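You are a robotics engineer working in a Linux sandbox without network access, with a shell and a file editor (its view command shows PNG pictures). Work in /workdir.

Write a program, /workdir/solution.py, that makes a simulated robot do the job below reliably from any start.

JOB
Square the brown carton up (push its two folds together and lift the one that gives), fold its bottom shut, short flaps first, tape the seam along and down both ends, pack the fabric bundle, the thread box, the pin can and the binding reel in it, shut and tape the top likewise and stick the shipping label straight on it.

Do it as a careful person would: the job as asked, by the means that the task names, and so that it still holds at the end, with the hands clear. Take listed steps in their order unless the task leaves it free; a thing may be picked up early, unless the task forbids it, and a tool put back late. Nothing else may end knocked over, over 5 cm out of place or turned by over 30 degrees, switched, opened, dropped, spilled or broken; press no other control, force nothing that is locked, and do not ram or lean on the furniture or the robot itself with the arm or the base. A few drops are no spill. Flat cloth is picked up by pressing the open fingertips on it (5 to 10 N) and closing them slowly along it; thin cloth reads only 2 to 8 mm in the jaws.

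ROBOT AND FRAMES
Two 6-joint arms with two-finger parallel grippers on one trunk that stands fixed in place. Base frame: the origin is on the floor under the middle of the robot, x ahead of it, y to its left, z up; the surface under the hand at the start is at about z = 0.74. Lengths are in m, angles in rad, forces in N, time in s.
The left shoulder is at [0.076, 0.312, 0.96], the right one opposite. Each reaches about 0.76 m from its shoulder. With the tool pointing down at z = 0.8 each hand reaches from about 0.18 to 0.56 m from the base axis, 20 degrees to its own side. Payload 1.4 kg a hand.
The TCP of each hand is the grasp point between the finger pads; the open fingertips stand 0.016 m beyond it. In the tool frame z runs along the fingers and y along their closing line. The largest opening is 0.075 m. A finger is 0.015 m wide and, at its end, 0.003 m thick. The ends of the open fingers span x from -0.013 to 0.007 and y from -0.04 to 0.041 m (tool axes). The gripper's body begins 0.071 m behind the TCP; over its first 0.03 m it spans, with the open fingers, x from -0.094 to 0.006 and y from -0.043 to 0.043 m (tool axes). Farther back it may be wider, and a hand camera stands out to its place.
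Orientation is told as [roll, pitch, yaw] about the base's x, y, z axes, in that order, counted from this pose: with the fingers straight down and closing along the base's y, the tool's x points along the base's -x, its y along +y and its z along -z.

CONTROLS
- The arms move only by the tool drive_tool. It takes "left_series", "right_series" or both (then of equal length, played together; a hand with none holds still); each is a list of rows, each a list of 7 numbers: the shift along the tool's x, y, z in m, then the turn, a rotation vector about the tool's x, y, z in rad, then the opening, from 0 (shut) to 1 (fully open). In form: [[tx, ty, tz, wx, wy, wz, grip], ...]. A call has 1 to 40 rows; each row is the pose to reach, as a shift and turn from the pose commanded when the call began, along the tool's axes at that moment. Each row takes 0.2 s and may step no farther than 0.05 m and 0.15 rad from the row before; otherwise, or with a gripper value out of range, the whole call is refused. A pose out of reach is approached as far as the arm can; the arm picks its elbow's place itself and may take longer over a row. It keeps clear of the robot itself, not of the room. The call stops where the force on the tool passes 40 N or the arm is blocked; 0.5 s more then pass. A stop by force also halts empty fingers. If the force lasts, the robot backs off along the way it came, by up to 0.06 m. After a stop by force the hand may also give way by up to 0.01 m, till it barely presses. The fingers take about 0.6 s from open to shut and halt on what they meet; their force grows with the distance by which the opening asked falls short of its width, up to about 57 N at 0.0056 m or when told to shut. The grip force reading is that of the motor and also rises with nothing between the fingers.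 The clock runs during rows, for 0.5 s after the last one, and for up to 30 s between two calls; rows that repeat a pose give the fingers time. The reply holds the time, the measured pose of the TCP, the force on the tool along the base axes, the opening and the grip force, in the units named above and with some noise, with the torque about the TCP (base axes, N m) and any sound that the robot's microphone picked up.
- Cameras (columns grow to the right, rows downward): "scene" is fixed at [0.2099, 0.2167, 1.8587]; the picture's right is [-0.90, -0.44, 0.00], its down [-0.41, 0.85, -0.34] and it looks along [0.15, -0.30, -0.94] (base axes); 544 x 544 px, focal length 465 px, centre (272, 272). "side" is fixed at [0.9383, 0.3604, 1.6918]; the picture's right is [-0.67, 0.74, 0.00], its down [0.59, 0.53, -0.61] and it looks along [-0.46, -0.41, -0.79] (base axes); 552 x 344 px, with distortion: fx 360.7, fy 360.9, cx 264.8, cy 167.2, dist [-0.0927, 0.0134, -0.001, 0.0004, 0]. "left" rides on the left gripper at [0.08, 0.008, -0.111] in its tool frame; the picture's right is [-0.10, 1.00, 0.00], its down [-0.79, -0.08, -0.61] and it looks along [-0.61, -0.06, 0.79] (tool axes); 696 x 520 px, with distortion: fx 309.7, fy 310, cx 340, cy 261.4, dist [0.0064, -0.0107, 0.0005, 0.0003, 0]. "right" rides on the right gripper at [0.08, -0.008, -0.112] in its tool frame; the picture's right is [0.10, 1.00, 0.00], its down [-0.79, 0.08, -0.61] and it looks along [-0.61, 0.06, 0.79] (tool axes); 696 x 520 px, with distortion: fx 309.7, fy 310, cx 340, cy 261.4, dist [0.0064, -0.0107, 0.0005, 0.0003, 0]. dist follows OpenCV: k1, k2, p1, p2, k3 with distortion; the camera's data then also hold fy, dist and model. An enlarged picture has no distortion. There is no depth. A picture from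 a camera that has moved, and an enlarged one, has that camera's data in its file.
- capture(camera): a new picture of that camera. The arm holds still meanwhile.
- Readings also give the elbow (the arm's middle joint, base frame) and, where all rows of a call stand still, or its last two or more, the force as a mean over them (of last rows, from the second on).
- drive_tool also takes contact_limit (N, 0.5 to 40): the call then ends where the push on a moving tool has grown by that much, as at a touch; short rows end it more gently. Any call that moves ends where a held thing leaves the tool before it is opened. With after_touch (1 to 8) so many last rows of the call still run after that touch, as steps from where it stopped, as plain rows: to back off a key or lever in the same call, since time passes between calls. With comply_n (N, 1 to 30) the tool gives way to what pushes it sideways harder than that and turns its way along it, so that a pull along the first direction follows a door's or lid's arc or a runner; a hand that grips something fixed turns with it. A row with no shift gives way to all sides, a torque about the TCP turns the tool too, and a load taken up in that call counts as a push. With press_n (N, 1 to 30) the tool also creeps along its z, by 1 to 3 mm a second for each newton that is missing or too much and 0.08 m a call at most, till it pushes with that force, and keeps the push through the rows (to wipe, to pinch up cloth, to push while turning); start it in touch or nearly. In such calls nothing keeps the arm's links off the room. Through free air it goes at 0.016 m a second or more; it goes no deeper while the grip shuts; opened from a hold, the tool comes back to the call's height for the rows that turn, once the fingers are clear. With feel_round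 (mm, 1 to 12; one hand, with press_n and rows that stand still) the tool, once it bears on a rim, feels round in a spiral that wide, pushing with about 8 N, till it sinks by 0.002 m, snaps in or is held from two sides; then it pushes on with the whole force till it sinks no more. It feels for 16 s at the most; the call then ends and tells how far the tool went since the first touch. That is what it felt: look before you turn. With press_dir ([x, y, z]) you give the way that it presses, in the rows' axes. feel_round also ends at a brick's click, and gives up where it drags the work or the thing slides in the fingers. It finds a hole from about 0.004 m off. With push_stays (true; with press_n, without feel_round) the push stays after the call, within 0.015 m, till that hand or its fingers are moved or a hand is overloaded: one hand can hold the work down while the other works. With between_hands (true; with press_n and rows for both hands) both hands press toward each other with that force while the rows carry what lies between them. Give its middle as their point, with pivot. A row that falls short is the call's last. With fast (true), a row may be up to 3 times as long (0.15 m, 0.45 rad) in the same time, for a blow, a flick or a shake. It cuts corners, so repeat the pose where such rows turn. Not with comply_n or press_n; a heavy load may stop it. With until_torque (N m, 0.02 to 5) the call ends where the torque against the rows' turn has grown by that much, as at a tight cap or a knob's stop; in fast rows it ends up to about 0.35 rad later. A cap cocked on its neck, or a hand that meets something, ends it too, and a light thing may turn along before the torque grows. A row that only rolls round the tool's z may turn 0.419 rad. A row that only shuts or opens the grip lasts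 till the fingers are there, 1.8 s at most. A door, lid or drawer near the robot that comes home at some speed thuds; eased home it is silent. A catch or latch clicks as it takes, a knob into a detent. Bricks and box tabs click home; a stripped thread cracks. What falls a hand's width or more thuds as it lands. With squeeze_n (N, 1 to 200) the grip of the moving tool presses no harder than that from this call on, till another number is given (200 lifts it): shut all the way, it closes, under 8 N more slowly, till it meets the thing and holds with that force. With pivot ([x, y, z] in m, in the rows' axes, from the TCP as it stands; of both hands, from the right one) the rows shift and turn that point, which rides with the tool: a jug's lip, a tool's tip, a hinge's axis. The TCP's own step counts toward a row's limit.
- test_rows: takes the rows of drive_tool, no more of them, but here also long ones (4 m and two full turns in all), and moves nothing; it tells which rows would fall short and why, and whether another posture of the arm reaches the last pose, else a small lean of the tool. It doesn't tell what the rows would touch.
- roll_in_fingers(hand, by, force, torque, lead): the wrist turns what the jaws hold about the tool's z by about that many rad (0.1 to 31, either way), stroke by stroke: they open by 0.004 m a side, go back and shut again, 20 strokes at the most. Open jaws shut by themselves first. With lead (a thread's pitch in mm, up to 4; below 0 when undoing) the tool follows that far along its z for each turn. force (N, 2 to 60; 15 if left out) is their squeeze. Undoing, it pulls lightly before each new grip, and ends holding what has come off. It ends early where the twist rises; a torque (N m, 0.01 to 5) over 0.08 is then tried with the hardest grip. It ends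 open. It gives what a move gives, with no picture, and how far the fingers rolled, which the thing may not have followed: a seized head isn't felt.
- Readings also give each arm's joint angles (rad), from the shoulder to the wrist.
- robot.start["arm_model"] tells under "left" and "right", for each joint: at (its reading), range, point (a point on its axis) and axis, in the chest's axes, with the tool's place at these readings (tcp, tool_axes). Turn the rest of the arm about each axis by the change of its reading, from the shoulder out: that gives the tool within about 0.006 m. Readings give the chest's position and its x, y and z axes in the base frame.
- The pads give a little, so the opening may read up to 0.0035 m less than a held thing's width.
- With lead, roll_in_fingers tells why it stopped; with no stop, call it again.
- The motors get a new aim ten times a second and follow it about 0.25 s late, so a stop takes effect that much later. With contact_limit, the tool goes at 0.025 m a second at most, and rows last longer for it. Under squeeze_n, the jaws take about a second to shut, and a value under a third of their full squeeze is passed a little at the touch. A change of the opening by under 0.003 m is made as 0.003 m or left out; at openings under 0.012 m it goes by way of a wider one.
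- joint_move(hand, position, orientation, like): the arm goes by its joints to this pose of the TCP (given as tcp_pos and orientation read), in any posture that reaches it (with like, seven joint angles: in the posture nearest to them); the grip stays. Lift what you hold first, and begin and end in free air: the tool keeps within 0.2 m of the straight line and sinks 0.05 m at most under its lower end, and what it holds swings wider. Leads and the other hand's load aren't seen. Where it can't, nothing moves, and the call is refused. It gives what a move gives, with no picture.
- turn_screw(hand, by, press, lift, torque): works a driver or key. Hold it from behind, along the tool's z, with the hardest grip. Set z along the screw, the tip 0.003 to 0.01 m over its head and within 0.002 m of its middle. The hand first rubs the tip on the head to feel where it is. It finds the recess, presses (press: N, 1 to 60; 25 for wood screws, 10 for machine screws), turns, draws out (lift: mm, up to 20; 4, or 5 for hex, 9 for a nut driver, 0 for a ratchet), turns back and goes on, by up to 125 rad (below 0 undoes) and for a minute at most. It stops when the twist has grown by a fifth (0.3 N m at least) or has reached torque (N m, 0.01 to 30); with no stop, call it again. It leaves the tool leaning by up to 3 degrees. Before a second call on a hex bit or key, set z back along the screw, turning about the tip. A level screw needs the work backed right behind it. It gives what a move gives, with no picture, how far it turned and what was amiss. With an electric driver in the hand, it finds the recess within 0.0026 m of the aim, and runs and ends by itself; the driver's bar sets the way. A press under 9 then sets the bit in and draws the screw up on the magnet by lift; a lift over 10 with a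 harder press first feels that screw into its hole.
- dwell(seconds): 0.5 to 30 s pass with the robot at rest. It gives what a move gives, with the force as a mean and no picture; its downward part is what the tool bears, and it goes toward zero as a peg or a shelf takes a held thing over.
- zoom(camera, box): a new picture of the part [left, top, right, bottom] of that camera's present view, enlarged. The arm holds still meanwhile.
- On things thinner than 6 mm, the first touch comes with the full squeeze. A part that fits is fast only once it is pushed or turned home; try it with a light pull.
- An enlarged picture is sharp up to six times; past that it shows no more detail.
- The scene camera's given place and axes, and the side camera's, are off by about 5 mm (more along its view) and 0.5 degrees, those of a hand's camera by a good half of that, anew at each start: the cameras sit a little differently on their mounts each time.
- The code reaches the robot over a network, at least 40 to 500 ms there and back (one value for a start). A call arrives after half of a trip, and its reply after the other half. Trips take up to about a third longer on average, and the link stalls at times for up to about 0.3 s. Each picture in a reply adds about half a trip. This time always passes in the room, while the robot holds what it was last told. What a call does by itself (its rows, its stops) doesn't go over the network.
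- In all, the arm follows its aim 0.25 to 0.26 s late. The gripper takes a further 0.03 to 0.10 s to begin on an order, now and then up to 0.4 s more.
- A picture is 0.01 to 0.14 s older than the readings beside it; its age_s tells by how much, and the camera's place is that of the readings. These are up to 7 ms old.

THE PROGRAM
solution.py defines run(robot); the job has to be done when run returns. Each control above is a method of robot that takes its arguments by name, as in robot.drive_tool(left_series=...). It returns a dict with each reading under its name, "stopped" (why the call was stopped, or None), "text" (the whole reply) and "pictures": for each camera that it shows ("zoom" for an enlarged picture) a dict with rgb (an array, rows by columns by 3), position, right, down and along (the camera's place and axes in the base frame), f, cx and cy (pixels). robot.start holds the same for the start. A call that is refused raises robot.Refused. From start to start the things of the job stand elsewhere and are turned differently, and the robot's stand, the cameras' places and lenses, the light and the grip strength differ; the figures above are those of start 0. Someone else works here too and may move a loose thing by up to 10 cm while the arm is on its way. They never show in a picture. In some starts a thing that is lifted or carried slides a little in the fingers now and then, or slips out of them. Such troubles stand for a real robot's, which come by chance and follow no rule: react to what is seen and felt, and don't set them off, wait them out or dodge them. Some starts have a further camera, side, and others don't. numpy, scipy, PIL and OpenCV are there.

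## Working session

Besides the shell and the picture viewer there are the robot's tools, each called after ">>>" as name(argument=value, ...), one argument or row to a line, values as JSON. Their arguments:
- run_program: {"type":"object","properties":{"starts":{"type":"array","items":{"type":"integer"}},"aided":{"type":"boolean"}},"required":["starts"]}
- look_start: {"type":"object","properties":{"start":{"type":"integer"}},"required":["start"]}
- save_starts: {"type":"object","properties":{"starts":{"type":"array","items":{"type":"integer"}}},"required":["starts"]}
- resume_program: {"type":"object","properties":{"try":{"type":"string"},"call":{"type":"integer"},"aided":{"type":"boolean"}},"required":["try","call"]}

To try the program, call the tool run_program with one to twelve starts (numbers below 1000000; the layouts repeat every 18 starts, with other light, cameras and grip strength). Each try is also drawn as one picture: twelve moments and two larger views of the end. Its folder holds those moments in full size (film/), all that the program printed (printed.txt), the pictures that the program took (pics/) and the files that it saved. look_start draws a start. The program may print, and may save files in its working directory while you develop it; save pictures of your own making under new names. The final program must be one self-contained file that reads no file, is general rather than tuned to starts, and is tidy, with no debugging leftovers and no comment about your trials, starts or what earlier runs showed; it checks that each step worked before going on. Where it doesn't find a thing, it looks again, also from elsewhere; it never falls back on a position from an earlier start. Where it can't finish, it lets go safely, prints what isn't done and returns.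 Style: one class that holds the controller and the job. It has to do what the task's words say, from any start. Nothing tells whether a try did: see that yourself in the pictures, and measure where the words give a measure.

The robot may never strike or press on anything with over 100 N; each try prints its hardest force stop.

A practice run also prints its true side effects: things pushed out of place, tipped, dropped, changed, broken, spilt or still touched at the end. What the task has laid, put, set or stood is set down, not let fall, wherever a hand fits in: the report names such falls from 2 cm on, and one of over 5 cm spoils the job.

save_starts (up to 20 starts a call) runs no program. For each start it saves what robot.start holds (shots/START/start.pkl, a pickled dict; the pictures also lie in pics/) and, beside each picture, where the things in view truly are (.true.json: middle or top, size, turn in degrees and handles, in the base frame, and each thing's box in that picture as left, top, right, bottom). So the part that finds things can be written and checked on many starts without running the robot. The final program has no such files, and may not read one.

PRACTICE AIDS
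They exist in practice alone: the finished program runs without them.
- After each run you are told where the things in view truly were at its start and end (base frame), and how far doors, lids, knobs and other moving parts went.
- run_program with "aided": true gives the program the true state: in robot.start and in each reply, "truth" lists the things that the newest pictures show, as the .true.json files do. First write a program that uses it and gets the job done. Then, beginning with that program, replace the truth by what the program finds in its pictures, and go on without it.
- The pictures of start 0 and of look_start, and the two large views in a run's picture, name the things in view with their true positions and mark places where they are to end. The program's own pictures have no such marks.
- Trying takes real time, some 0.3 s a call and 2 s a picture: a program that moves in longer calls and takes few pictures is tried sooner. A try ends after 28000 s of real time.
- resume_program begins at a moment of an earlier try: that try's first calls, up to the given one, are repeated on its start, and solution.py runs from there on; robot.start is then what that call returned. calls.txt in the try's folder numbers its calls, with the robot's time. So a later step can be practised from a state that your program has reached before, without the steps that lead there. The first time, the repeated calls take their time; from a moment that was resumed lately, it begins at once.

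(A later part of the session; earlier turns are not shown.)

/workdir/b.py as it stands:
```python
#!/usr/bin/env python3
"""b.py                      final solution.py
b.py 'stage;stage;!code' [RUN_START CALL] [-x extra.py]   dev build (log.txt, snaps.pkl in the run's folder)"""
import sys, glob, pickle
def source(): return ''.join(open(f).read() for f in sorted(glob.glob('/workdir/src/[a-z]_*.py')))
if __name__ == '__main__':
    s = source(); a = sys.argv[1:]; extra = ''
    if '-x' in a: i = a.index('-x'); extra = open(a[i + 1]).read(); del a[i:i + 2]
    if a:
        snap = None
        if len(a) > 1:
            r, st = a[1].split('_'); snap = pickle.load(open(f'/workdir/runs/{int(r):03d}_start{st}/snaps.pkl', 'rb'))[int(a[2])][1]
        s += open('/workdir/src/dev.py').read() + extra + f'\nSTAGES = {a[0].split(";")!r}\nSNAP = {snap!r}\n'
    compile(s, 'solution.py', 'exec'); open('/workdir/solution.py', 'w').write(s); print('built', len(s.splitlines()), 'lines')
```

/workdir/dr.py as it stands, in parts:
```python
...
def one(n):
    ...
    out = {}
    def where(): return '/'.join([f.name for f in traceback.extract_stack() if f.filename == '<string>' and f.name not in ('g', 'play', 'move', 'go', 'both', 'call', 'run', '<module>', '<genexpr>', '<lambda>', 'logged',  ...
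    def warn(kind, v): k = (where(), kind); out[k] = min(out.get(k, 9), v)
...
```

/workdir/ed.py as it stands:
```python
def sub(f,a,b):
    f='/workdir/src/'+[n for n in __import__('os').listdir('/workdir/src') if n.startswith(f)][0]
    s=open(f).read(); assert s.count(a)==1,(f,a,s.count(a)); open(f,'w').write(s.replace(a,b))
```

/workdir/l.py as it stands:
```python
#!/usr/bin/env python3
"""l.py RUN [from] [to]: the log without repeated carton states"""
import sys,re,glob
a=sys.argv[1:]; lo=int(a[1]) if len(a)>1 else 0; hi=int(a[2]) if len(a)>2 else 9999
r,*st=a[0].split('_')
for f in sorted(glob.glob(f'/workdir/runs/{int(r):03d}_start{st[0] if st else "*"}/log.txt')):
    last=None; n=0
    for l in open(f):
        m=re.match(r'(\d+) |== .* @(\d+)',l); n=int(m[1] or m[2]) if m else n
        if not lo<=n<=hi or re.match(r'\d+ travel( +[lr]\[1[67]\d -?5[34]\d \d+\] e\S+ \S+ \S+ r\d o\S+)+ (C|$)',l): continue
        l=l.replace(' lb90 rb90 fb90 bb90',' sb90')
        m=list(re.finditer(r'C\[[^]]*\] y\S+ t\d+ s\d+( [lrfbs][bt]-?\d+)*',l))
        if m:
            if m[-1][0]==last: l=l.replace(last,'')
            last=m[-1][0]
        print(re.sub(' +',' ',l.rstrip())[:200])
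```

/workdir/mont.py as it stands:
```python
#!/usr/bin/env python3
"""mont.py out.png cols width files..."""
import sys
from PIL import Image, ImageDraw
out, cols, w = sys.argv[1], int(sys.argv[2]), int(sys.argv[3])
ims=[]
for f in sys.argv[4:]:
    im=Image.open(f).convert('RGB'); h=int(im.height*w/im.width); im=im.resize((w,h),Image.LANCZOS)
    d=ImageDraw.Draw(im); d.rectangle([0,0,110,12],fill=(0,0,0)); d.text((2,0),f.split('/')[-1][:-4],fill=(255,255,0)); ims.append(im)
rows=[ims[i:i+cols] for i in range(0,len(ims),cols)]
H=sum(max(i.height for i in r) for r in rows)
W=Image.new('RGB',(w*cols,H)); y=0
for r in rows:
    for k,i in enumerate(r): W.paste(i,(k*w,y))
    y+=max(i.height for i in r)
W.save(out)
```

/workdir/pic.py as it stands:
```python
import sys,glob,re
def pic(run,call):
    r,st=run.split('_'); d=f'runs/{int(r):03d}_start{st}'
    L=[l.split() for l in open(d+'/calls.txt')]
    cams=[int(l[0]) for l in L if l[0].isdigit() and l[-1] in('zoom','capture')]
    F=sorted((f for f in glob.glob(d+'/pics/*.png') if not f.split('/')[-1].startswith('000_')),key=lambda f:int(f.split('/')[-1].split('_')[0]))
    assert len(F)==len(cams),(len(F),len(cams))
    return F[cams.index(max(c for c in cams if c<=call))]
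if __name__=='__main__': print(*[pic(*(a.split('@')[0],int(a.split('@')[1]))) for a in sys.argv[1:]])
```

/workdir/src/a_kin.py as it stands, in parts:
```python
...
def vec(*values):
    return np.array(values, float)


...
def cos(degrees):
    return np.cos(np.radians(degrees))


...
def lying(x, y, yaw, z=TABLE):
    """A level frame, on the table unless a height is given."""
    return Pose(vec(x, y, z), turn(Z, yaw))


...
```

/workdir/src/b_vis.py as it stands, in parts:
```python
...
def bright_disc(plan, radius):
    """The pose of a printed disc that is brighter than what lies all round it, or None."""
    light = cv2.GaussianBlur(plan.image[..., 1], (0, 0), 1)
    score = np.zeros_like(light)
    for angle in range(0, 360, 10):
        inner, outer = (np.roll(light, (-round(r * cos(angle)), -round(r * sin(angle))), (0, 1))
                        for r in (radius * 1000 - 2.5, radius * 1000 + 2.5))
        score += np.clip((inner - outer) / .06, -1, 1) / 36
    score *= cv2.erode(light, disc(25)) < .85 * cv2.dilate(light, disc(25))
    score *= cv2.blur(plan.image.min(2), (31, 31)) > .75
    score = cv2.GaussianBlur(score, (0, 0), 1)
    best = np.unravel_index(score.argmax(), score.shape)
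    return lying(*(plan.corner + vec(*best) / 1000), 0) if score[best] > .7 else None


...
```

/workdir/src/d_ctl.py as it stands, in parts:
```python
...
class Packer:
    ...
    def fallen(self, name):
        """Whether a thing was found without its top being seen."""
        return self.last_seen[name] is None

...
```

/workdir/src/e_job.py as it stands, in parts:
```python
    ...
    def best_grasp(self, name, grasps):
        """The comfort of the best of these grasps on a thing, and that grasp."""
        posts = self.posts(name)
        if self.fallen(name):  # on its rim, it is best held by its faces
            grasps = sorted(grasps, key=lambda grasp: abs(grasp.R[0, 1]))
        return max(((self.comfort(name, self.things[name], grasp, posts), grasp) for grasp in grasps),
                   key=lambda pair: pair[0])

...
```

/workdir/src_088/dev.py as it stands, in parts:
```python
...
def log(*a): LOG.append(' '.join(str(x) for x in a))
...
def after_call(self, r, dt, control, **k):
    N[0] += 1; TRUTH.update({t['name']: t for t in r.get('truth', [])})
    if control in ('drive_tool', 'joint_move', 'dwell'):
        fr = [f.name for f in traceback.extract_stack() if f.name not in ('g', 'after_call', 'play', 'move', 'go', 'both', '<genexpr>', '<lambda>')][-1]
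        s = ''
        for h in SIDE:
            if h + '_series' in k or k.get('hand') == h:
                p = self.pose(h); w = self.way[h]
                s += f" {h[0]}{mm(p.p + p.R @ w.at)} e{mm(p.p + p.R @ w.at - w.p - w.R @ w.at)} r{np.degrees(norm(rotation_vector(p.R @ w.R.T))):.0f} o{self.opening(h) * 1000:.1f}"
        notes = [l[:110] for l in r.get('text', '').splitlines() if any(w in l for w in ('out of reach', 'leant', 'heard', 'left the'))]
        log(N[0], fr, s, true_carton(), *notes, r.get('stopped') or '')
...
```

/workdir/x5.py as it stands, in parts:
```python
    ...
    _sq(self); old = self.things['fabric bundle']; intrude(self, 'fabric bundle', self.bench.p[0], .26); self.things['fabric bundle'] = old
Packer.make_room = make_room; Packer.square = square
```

>>> run_program(
  starts=[115,114,14],
  aided=true,
)

```text
start 115: the program ran to its end; ended at 1203 s after 545 calls; force stops 0; side effects: wr binding on the floor; picture: runs/090_start115/film.png
truly, at the start (base frame, m): fabric bundle middle [0.33, 0.446, 0.756], turned -74.0 degrees; brown carton inside top [0.425, 0.262, 0.821], turned -78.0 degrees; thread box middle [0.419, 0.462, 0.755], turned -84.0 degrees; pin can middle [0.412, -0.06, 0.753], turned 99.0 degrees; binding reel middle [0.416, -0.18, 0.757], turned -67.0 degrees; shipping label middle [0.507, 0.485, 0.815], turned -78.0 degrees; label feeder middle [0.533, 0.49, 0.777], turned -78.0 degrees; brown carton left bottom flap middle [0.379, 0.276, 0.748], turned to 0.0 degrees (shut 90.0, open 0.0)
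truly, at the end (base frame, m): brown carton middle [0.538, -0.024, 0.785], turned -90.0 degrees; fabric bundle middle [0.498, 0.012, 0.764], turned 92.0 degrees; brown carton inside top [0.458, -0.025, 0.748], turned -90.0 degrees; thread box middle [0.437, 0.012, 0.762], turned 92.0 degrees; pin can middle [0.508, -0.087, 0.773], turned -74.0 degrees; binding reel middle [0.51, -0.751, 0.028], turned -52.0 degrees; shipping label middle [0.507, 0.485, 0.815], turned -78.0 degrees; label feeder middle [0.533, 0.49, 0.777], turned -78.0 degrees
truly, parts that move: brown carton left bottom flap turns from 90 (shut) to 0 (open) degrees: 0 at the start, 0 to 147.1 on the way, 89.9 at the end; brown carton front bottom flap turns from 90 (shut) to 0 (open) degrees: 0 at the start, -2.4 to 90.3 on the way, 90.2 at the end; brown carton left wall turns from 90 (shut) to 0 (open) degrees: 2 at the start, 2 to 135 on the way, 88 at the end; brown carton left top flap turns from 90 (shut) to 0 (open) degrees: 0 at the start, -1.7 to 0.1 on the way, -0.8 at the end; brown carton front top flap turns from 90 (shut) to 0 (open) degrees: 0 at the start, -12.7 to 3.5 on the way, -2.7 at the end; brown carton back bottom flap turns from 90 (shut) to 0 (open) degrees: 0 at the start, -7.4 to 90.3 on the way, 90.2 at the end; brown carton back wall turns from 90 (shut) to 0 (open) degrees: 178 at the start, 45 to 178 on the way, 92 at the end; brown carton right bottom flap turns from 90 (shut) to 0 (open) degrees: -0 at the start, -0 to 90 on the way, 89.9 at the end
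pack 428 the jaws have missed the binding reel
Trying again, as the jaws have missed the binding reel.
pack 469 the binding reel is nowhere to be seen
Trying again, as the binding reel is nowhere to be seen.
pack 507 the binding reel is nowhere to be seen
Trying again, as the binding reel is nowhere to be seen.
pack 545 the binding reel is nowhere to be seen
Stopped, as the binding reel is nowhere to be seen. Still to do: pack it, shut its top, tape its top, stick the label on.

start 114: the program ran to its end; ended at 1218 s after 524 calls; force stops 0; side effects: none; picture: runs/090_start114/film.png
truly, at the start (base frame, m): brown carton middle [0.505, 0.148, 0.742], turned -85.0 degrees; fabric bundle middle [0.358, 0.318, 0.756], turned -87.0 degrees; brown carton inside top [0.467, 0.145, 0.821], turned -85.0 degrees; thread box middle [0.486, 0.345, 0.755], turned -91.0 degrees; pin can middle [0.461, -0.346, 0.753], turned -111.0 degrees; binding reel middle [0.399, -0.196, 0.757], turned -11.0 degrees; shipping label middle [0.576, 0.357, 0.815], turned -85.0 degrees; brown carton back bottom flap middle [0.434, -0.014, 0.751], turned to 0.0 degrees (shut 90.0, open 0.0); brown carton right bottom flap middle [0.44, -0.037, 0.744], turned to -0.0 degrees (shut 90.0, open 0.0); brown carton back wall middle [0.517, -0.007, 0.751], turned to 178.0 degrees (shut 90.0, open 0.0); brown carton front bottom flap middle [0.421, 0.142, 0.742], turned to 0.0 degrees (shut 90.0, open 0.0); brown carton left bottom flap middle [0.423, 0.166, 0.748], turned to 0.0 degrees (shut 90.0, open 0.0); brown carton left wall middle [0.503, 0.172, 0.748], turned to 2.0 degrees (shut 90.0, open 0.0); brown carton back top flap middle [0.6, 0.0, 0.751], turned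 to 0.0 degrees (shut 90.0, open 0.0); brown carton front top flap middle [0.588, 0.155, 0.742], turned to 0.0 degrees (shut 90.0, open 0.0); brown carton left top flap middle [0.582, 0.178, 0.748], turned to 0.0 degrees (shut 90.0, open 0.0)
truly, at the end (base frame, m): brown carton middle [0.531, 0.016, 0.785], turned -67.0 degrees; fabric bundle middle [0.475, 0.039, 0.763], turned 112.0 degrees; brown carton inside top [0.457, -0.016, 0.748], turned -67.0 degrees; thread box middle [0.42, 0.008, 0.762], turned 114.0 degrees; pin can middle [0.509, -0.034, 0.773], turned -62.0 degrees; binding reel middle [0.453, -0.06, 0.775], turned 114.0 degrees; shipping label middle [0.421, -0.025, 0.831], turned -157.0 degrees
truly, parts that move: brown carton back bottom flap turns from 90 (shut) to 0 (open) degrees: 0 at the start, -7.6 to 90.3 on the way, 90 at the end; brown carton right bottom flap turns from 90 (shut) to 0 (open) degrees: -0 at the start, -0.2 to 110.2 on the way, 89.8 at the end; brown carton back wall turns from 90 (shut) to 0 (open) degrees: 178 at the start, 45 to 178 on the way, 90.2 at the end; brown carton front bottom flap turns from 90 (shut) to 0 (open) degrees: 0 at the start, -4 to 90.3 on the way, 90 at the end; brown carton left bottom flap turns from 90 (shut) to 0 (open) degrees: 0 at the start, 0 to 146.3 on the way, 89.7 at the end; brown carton left wall turns from 90 (shut) to 0 (open) degrees: 2 at the start, 2 to 135 on the way, 89.8 at the end; brown carton back top flap turns from 90 (shut) to 0 (open) degrees: 0 at the start, -5.3 to 90.3 on the way, 90.2 at the end; brown carton front top flap turns from 90 (shut) to 0 (open) degrees: 0 at the start, -13.2 to 90.3 on the way, 90.2 at the end

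start 14: the program ran to its end; ended at 885 s after 477 calls; force stops 0; side effects: wr binding on the floor; picture: runs/090_start14/film.png
truly, at the start (base frame, m): brown carton middle [0.516, 0.067, 0.742], turned -67.0 degrees; fabric bundle middle [0.509, 0.45, 0.756], turned 23.0 degrees; brown carton inside top [0.481, 0.053, 0.821], turned -67.0 degrees; thread box middle [0.574, 0.257, 0.755], turned -94.0 degrees; pin can middle [0.399, -0.131, 0.753], turned 34.0 degrees; binding reel middle [0.38, -0.292, 0.757], turned -103.0 degrees; shipping label middle [0.696, 0.252, 0.815], turned -69.0 degrees; brown carton left bottom flap middle [0.433, 0.059, 0.748], turned to 0.0 degrees (shut 90.0, open 0.0); brown carton front bottom flap middle [0.439, 0.035, 0.742], turned to 0.0 degrees (shut 90.0, open 0.0); brown carton back bottom flap middle [0.499, -0.109, 0.751], turned to 0.0 degrees (shut 90.0, open 0.0); brown carton left wall middle [0.507, 0.089, 0.748], turned to 2.0 degrees (shut 90.0, open 0.0); brown carton right bottom flap middle [0.511, -0.129, 0.744], turned to -0.0 degrees (shut 90.0, open 0.0); brown carton left top flap middle [0.58, 0.12, 0.748], turned to 0.0 degrees (shut 90.0, open 0.0); brown carton back wall middle [0.576, -0.077, 0.751], turned to 178.0 degrees (shut 90.0, open 0.0); brown carton front top flap middle [0.593, 0.099, 0.742], turned to 0.0 degrees (shut 90.0, open 0.0)
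truly, at the end (base frame, m): brown carton middle [0.532, -0.018, 0.785], turned -89.0 degrees; fabric bundle middle [0.495, 0.011, 0.764], turned -90.0 degrees; brown carton inside top [0.452, -0.02, 0.748], turned -89.0 degrees; thread box middle [0.43, 0.021, 0.762], turned 91.0 degrees; pin can middle [0.493, -0.095, 0.773], turned 101.0 degrees; binding reel middle [0.244, -0.427, 0.017], turned -32.0 degrees; shipping label middle [0.696, 0.252, 0.815], turned -69.0 degrees; red tape gun middle [0.46, -0.438, 0.769], turned -99.0 degrees
truly, parts that move: brown carton left bottom flap turns from 90 (shut) to 0 (open) degrees: 0 at the start, -0.4 to 146 on the way, 89.9 at the end; brown carton front bottom flap turns from 90 (shut) to 0 (open) degrees: 0 at the start, -2.2 to 90.3 on the way, 90.2 at the end; brown carton back bottom flap turns from 90 (shut) to 0 (open) degrees: 0 at the start, -7.2 to 90.3 on the way, 90.2 at the end; brown carton left wall turns from 90 (shut) to 0 (open) degrees: 2 at the start, 2 to 135 on the way, 87.5 at the end; brown carton right bottom flap turns from 90 (shut) to 0 (open) degrees: -0 at the start, -0 to 90 on the way, 89.9 at the end; brown carton left top flap turns from 90 (shut) to 0 (open) degrees: 0 at the start, -1.3 to 0.1 on the way, -1.2 at the end; brown carton back wall turns from 90 (shut) to 0 (open) degrees: 178 at the start, 45 to 178 on the way, 92.5 at the end; brown carton front top flap turns from 90 (shut) to 0 (open) degrees: 0 at the start, -13.1 to 3 on the way, -2.7 at the end
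pack 383 the jaws have missed the binding reel
Trying again, as the jaws have missed the binding reel.
pack 398 the jaws have missed the binding reel
Trying again, as the jaws have missed the binding reel.
pack 439 the binding reel is nowhere to be seen
Trying again, as the binding reel is nowhere to be seen.
pack 477 the binding reel is nowhere to be seen
Stopped, as the binding reel is nowhere to be seen. Still to do: pack it, shut its top, tape its top, stick the label on.
```

```bash
cd /workdir; export OMP_NUM_THREADS=1; ./l.py 90_115 403 429 | grep -v "SEEN \(tape\|C\[\)" | cut -c1-95; echo; ./l.py 90_14 376 399 | grep "binding\|pick\|grip\|like" | cut -c1-95; echo; awk '/pack\(.pin/,/fold_short/' runs/090_start114/log.txt | grep "SEEN [pb]\|grip\|like" | cut -c1-90;  python3 mont.py v/m.png 3 430 $(python3 pic.py 90_115@424 90_115@427 90_14@379 90_14@382 90_14@394 90_14@397)
```

```text
405 SEEN pin can [487 -308] y135 true [493 -305 765] y-27.0 t88
405 SEEN binding reel [505 -427] y56 true [500 -415 768] y-134.0 t90
== pack('pin can') @405
406 SEEN pin can [487 -308] y135 true [493 -305 765] y-27.0 t88
407 drive r[486 -309 798] e[-1 1 -2] r1 o73.5 C[458 -28 785] y0 t90 s88 sb90 ft-3
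408 SEEN pin can [480 -306] y137 true [493 -305 765] y-27.0 t88
409 drive r[480 -306 750] e[-1 1 0] r0 o73.5
410 drive r[478 -306 747] e[-3 1 -3] r0 o25.8
411 drive r[479 -306 799] e[-2 1 -1] r1 o25.8
412 drive r[453 -89 942] e[0 -1 0] r0 o25.8
413 drive r[492 -89 764] e[-1 -1 0] r1 o25.8
414 drive r[491 -89 761] e[-2 -1 -3] r0 o34.7
415 drive r[452 -89 940] e[-1 0 -2] r1 o34.7
416 drive r[172 -543 990] e[-2 2 0] r0 o34.7
421 SEEN binding reel [505 -427] y54 true [500 -415 768] y-134.0 t90
== pack('binding reel') @421
422 SEEN binding reel [505 -426] y56 true [500 -415 768] y-134.0 t90
423 drive r[505 -426 808] e[0 1 0] r1 o74.8
424 SEEN binding reel [477 -411] y49 true [500 -415 768] y-134.0 t90
425 drive r[475 -412 806] e[-2 1 -2] r1 o74.8
426 SEEN binding reel [482 -413] y48 true [500 -415 768] y-134.0 t90
427 drive r[479 -415 760] e[-3 0 2] r0 o74.8
428 drive r[476 -415 755] e[-5 0 -3] r1 o0.0
FAILED RuntimeError('the jaws have missed the binding reel')
429 drive r[472 -415 752] e[-4 0 -3] r0 o15.0 heard: thud

377 SEEN binding reel [365 -284] y47 true [377 -283 768] y46.0 t90
379 SEEN binding reel [364 -353] y0 true [377 -283 768] y46.0 t90
381 like 0.98 [4 -14 0]
FAILED RuntimeError('the jaws have missed the binding reel')
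391 SEEN binding reel [379 -295] y54 true [377 -283 768] y46.0 t90
== pack('binding reel') @391
392 SEEN binding reel [379 -295] y54 true [377 -283 768] y46.0 t90
394 SEEN binding reel [365 -283] y48 true [377 -283 768] y46.0 t90
396 SEEN binding reel [367 -285] y47 true [377 -283 768] y46.0 t90
FAILED RuntimeError('the jaws have missed the binding reel')

359   SEEN pin can [451 -343] y135 true [455 -341 766] y169.0 t88
361   SEEN pin can [450 -346] y135 true [455 -341 766] y169.0 t88
374   SEEN binding reel [438 -441] y50 true [436 -433 767] y45.0 t90
375   SEEN binding reel [437 -441] y49 true [436 -433 767] y45.0 t90
377   SEEN binding reel [430 -433] y45 true [436 -433 767] y45.0 t90
379   SEEN binding reel [431 -434] y45 true [436 -433 767] y45.0 t90
```

View /workdir/v/m.png

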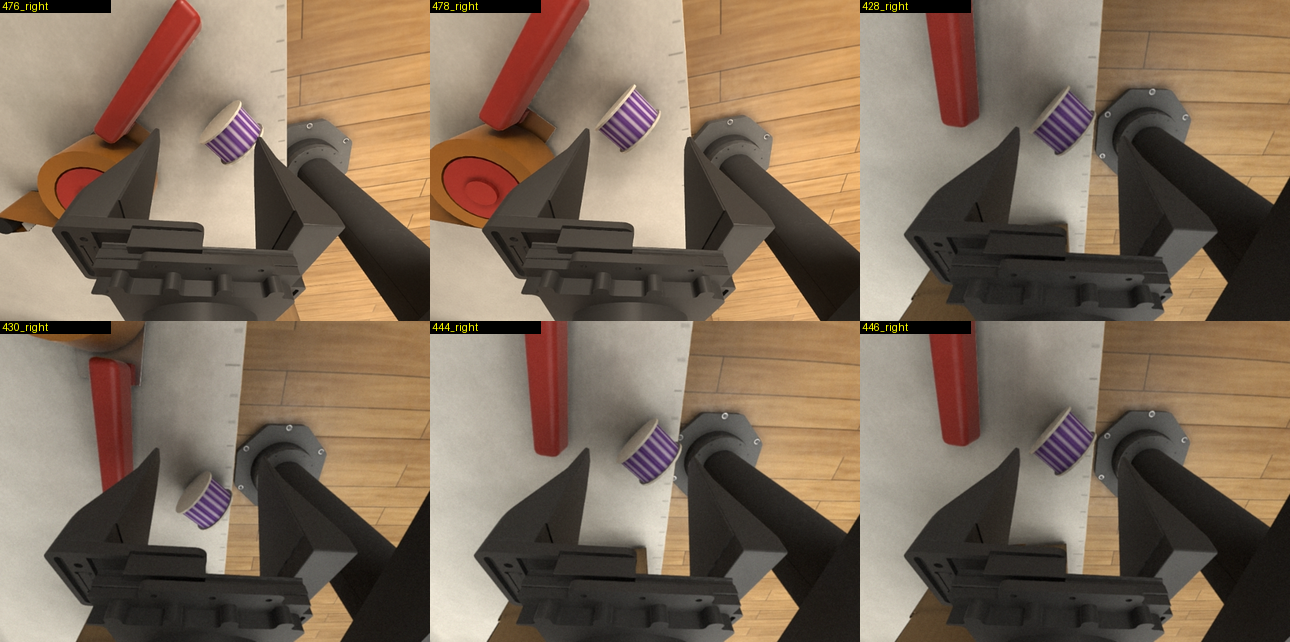

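```bash
cd /workdir; export OMP_NUM_THREADS=1; cat > p4.py <<'E'
from ed import sub
sub('e', """        if self.fallen(name):  # on its rim, it is best held by its faces
            grasps = sorted(grasps, key=lambda grasp: abs(grasp.R[0, 1]))
""", """        if self.fallen(name):  # on its rim, it rolls out of jaws that close at a slant to its axis
            grasps = [grasp for axis in (Y, X) for grasp in grasps if abs(grasp.R[:, 1] @ axis) > cos(10)]
""")
sub('b', """    score = cv2.GaussianBlur(score, (0, 0), 1)
    best = np.unravel_index(score.argmax(), score.shape)
    return lying(*(plan.corner + vec(*best) / 1000), 0) if score[best] > .7 else None
""", """    border = round(radius * 1000)
    score = cv2.GaussianBlur(score, (0, 0), 1)[border:-border, border:-border]
    best = np.unravel_index(score.argmax(), score.shape)
    return lying(*(plan.corner + (vec(*best) + border) / 1000), 0) if score[best] > .7 else None
""")
E
python3 p4.py; sed -i "s/'after_call', 'play', 'move'/'after_call', 'play', 'drive', 'move'/" src/dev.py; sed -i "s/('g', 'play', 'move'/('g', 'play', 'drive', 'move'/" dr.py
python3 - <<'E'
import re,glob
for d in ('115','114','14'):
    bad=0;n=0;none={}
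    for l in open(f'runs/090_start{d}/log.txt'):
        m=re.match(r'(\d+) +SEEN (\w+ \w+) \[(-?\d+) (-?\d+)\] y(-?\d+) true \[(-?\d+) (-?\d+) (\d+)',l)
        if m:
            n+=1; a=list(map(int,m.groups()[2:]))
            if abs(a[0]-a[3])>22 or abs(a[1]-a[4])>22: print(d,l[:100].strip())
        m=re.match(r'(\d+) +SEEN (\w+ \w+) None',l)
        if m and int(m[1])<398: none.setdefault(m[2],[]).append(int(m[1]))
    print(d,n,none)
E
grep -A14 "== square" runs/090_start114/log.txt | head -0; awk '/== square/,/== fold_short/' runs/090_start114/log.txt | grep "SEEN fab\|SPOT" | cut -c1-100; grep -A5 "cut_tape  l" runs/090_start115/log.txt | cut -c1-150
```

```text
115 424   SEEN binding reel [477 -411] y49 true [500 -415 768] y-134.0 t90
115 90 {'tape gun': [123, 150, 162, 187, 210, 230, 245, 254, 255, 259, 263, 267, 282, 286, 328, 352, 367, 383]}
114 109 {}
14 379   SEEN binding reel [364 -353] y0 true [377 -283 768] y46.0 t90
14 107 {}
161   SEEN fabric bundle [359 313] y92 true [358 318 756] y-87.0 t0
176   SEEN fabric bundle [456 256] y59 true [457 262 773] y60.0 t20
177   SEEN fabric bundle [456 256] y59 true [457 262 773] y60.0 t20
  SPOT fabric bundle [400 420] -120 2s
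189   SEEN fabric bundle [397 408] y60 true [395 415 756] y-119.0 t0
```

```bash
cd /workdir; export OMP_NUM_THREADS=1; sed -i 's/; Packer.square = square//' x5.py; Q=-q python3 dr.py '!job(self,"make_room")' 7 | cut -c1-200; python3 b.py '!job(self)' -x x5.py
```

```text
7: 1062s end_tape/roll arms 0.018
built 2088 lines
```

>>> run_program(
  starts=[115,14],
  aided=true,
)

```text
start 115: the program ran to its end; ended at 1400 s after 602 calls; force stops 0; side effects: none; picture: runs/091_start115/film.png
truly, at the start (base frame, m): fabric bundle middle [0.33, 0.446, 0.756], turned -74.0 degrees; brown carton inside top [0.425, 0.262, 0.821], turned -78.0 degrees; thread box middle [0.419, 0.462, 0.755], turned -84.0 degrees; pin can middle [0.412, -0.06, 0.753], turned 99.0 degrees; binding reel middle [0.416, -0.18, 0.757], turned -67.0 degrees; shipping label middle [0.507, 0.485, 0.815], turned -78.0 degrees; label feeder middle [0.533, 0.49, 0.777], turned -78.0 degrees; brown carton left bottom flap middle [0.379, 0.276, 0.748], turned to 0.0 degrees (shut 90.0, open 0.0)
truly, at the end (base frame, m): brown carton middle [0.538, 0.007, 0.785], turned -66.0 degrees; fabric bundle middle [0.481, 0.022, 0.763], turned 110.0 degrees; brown carton inside top [0.465, -0.025, 0.748], turned -66.0 degrees; thread box middle [0.422, 0.003, 0.762], turned 112.0 degrees; pin can middle [0.528, -0.07, 0.773], turned -170.0 degrees; binding reel middle [0.47, -0.078, 0.775], turned -147.0 degrees; shipping label middle [0.429, -0.037, 0.831], turned -156.0 degrees; label feeder middle [0.533, 0.49, 0.777], turned -78.0 degrees
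truly, parts that move: brown carton left bottom flap turns from 90 (shut) to 0 (open) degrees: 0 at the start, 0 to 147.8 on the way, 89.7 at the end; brown carton front bottom flap turns from 90 (shut) to 0 (open) degrees: 0 at the start, -3.9 to 90.3 on the way, 90 at the end; brown carton left wall turns from 90 (shut) to 0 (open) degrees: 2 at the start, 2 to 135 on the way, 89.8 at the end; brown carton left top flap turns from 90 (shut) to 0 (open) degrees: 0 at the start, -1.1 to 123.6 on the way, 89.9 at the end; brown carton front top flap turns from 90 (shut) to 0 (open) degrees: 0 at the start, -15 to 90.3 on the way, 90.2 at the end; brown carton back bottom flap turns from 90 (shut) to 0 (open) degrees: 0 at the start, -7.1 to 90.3 on the way, 90 at the end; brown carton back wall turns from 90 (shut) to 0 (open) degrees: 178 at the start, 45 to 178 on the way, 90.2 at the end; brown carton right bottom flap turns from 90 (shut) to 0 (open) degrees: -0 at the start, -0 to 90 on the way, 89.9 at the end
pack 321 a thing has slipped out of the jaws
Trying again, as a thing has slipped out of the jaws.
tape 488 a thing has slipped out of the jaws
Trying again, as a thing has slipped out of the jaws.

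start 14: the program ran to its end; ended at 732 s after 391 calls; force stops 0; side effects: none; picture: runs/091_start14/film.png
truly, at the start (base frame, m): brown carton middle [0.516, 0.067, 0.742], turned -67.0 degrees; fabric bundle middle [0.509, 0.45, 0.756], turned 23.0 degrees; brown carton inside top [0.481, 0.053, 0.821], turned -67.0 degrees; thread box middle [0.574, 0.257, 0.755], turned -94.0 degrees; pin can middle [0.399, -0.131, 0.753], turned 34.0 degrees; binding reel middle [0.38, -0.292, 0.757], turned -103.0 degrees; shipping label middle [0.696, 0.252, 0.815], turned -69.0 degrees; brown carton left bottom flap middle [0.433, 0.059, 0.748], turned to 0.0 degrees (shut 90.0, open 0.0); brown carton front bottom flap middle [0.439, 0.035, 0.742], turned to 0.0 degrees (shut 90.0, open 0.0); brown carton back bottom flap middle [0.499, -0.109, 0.751], turned to 0.0 degrees (shut 90.0, open 0.0); brown carton left wall middle [0.507, 0.089, 0.748], turned to 2.0 degrees (shut 90.0, open 0.0); brown carton right bottom flap middle [0.511, -0.129, 0.744], turned to -0.0 degrees (shut 90.0, open 0.0); brown carton left top flap middle [0.58, 0.12, 0.748], turned to 0.0 degrees (shut 90.0, open 0.0); brown carton back wall middle [0.576, -0.077, 0.751], turned to 178.0 degrees (shut 90.0, open 0.0); brown carton front top flap middle [0.593, 0.099, 0.742], turned to 0.0 degrees (shut 90.0, open 0.0)
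truly, at the end (base frame, m): brown carton middle [0.536, -0.017, 0.785], turned -88.0 degrees; fabric bundle middle [0.497, 0.018, 0.764], turned -88.0 degrees; brown carton inside top [0.456, -0.019, 0.748], turned -88.0 degrees; thread box middle [0.432, 0.02, 0.762], turned 91.0 degrees; pin can middle [0.582, -0.347, 0.766], turned 54.0 degrees; binding reel middle [0.379, -0.281, 0.768], turned -135.0 degrees; shipping label middle [0.696, 0.252, 0.815], turned -69.0 degrees; red tape gun middle [0.46, -0.437, 0.769], turned -99.0 degrees
truly, parts that move: brown carton left bottom flap turns from 90 (shut) to 0 (open) degrees: 0 at the start, -0.4 to 146.2 on the way, 89.9 at the end; brown carton front bottom flap turns from 90 (shut) to 0 (open) degrees: 0 at the start, -3.5 to 90.3 on the way, 90.2 at the end; brown carton back bottom flap turns from 90 (shut) to 0 (open) degrees: 0 at the start, -7.9 to 90.3 on the way, 90.2 at the end; brown carton left wall turns from 90 (shut) to 0 (open) degrees: 2 at the start, 2 to 135 on the way, 88.3 at the end; brown carton right bottom flap turns from 90 (shut) to 0 (open) degrees: -0 at the start, -0 to 90 on the way, 89.9 at the end; brown carton left top flap turns from 90 (shut) to 0 (open) degrees: 0 at the start, -1.4 to 0.1 on the way, -0.5 at the end; brown carton back wall turns from 90 (shut) to 0 (open) degrees: 178 at the start, 45 to 178 on the way, 91.7 at the end; brown carton front top flap turns from 90 (shut) to 0 (open) degrees: 0 at the start, -13.7 to 4.3 on the way, -2.5 at the end
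pack 352 the pin can has moved
Trying again, as the pin can has moved.
pack 364 the pin can has moved
Trying again, as the pin can has moved.
pack 376 the pin can has moved
Trying again, as the pin can has moved.
pack 388 the pin can has moved
Stopped, as the pin can has moved. Still to do: pack it, shut its top, tape its top, stick the label on.
```

```bash
cd /workdir; export OMP_NUM_THREADS=1; ./l.py 91_14 347 366 | grep "pin\|like" | cut -c1-95; ./l.py 91_115 319 330 | cut -c1-130 | grep -v "SEEN [tpb]"; ./l.py 91_115 486 506 | cut -c1-170 | grep -v "travel.*o[0-9.]* *$"; python3 mont.py v/m.png 3 400 $(python3 pic.py 91_14@350 91_14@352 91_115@501)
```

```text
348 SEEN pin can [577 -357] y59 true [582 -347 766] y54.0 t88
== pack('pin can') @348
349 SEEN pin can [575 -357] y135 true [582 -347 766] y54.0 t88
350 SEEN pin can [575 -357] y135 true [582 -347 766] y54.0 t88
 SPOT pin can [560 -320] 90 1s
352 SEEN pin can None true [582 -347 766] y54.0 t88
FAILED RuntimeError('the pin can has moved')
360 SEEN pin can [577 -357] y58 true [582 -347 766] y54.0 t88
== pack('pin can') @360
361 SEEN pin can [575 -357] y135 true [582 -347 766] y54.0 t88
362 SEEN pin can [575 -356] y139 true [582 -347 766] y54.0 t88
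 SPOT pin can [560 -320] 90 1s
364 SEEN pin can None true [582 -347 766] y54.0 t88
FAILED RuntimeError('the pin can has moved')
319 pick l[319 444 757] e[-3 0 0] r0 o74.9 C[460 -28 785] y-1 t90 s88 sb90 ft-4
320 grip l[319 442 756] e[-3 -3 -1] r0 o52.9
321 pick l[321 443 807] e[-1 -1 0] r0 o36.5 stopped in row 5 (left hand): the held thing left the tool; the commanded pose is now 
FAILED RuntimeError('a thing has slipped out of the jaws')
322 let_go l[321 444 808] e[1 1 0] r0 o51.7
323 let_go l[317 453 866] e[-1 -1 0] r0 o51.7
325 anchor l[174 545 992] e[0 0 2] r0 o51.7
326 SEEN C[455 -29 785] y0.1 s90.0 up(0, 0, 0, 0) fit 0.81 true 0s
330 SEEN fabric bundle [321 443] y106 true [330 448 756] y-74.0 t0
== pack('fabric bundle') @330
486 travel l[435 11 900] e[-2 -1 -4] r1 o74.5 C[482 -14 785] y53 t90 s90 sb90 lt87 ft48 bt46
487 hold_seam l[434 11 830] e[-4 -1 -3] r1 o74.1 C[482 -14 785] y53 t90 s90 sb90 lt90 ft90 bt90
488 travel r[714 -227 911] e[118 -122 133] r160 o0.0 C[484 -16 785] y53 t90 s90 sb90 lt89 ft83 bt83 stopped in row 5 (right hand): the held thing left the tool; the comma
FAILED RuntimeError('a thing has slipped out of the jaws')
489 let_go l[450 -1 850] e[4 -5 5] r2 o74.8 r[618 -392 858] e[-8 -5 -10] r3 o15.0 C[484 -16 785] y53 t90 s90 sb90 lt89 ft77 bt77
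490 let_go r[597 -407 899] e[-8 -5 -22] r5 o15.0
491 let_go l[403 35 875] e[-8 6 -13] r4 o74.5 C[484 -16 785] y53 t90 s90 sb90 lt87 ft51 bt51
493 anchor l[174 546 991] e[0 1 1] r1 o74.5
494 anchor r[170 -542 993] e[-4 3 3] r1 o15.0
495 SEEN C[477 -17 785] y53.5 s90.0 up(47, 85, 47, 85) fit 0.83 true C[486 -17 785] y53 t90 s90 sb90 lt87 ft51 bt51 0s
499 SEEN tape gun None true [631 -397 769] y51.0 t0
== tape @499
500 SEEN tape gun None true [631 -397 769] y51.0 t0
504 SEEN tape gun None true [631 -397 769] y51.0 t0
506 SEEN tape gun [621 -399] y52 true [631 -397 769] y51.0 t0
```

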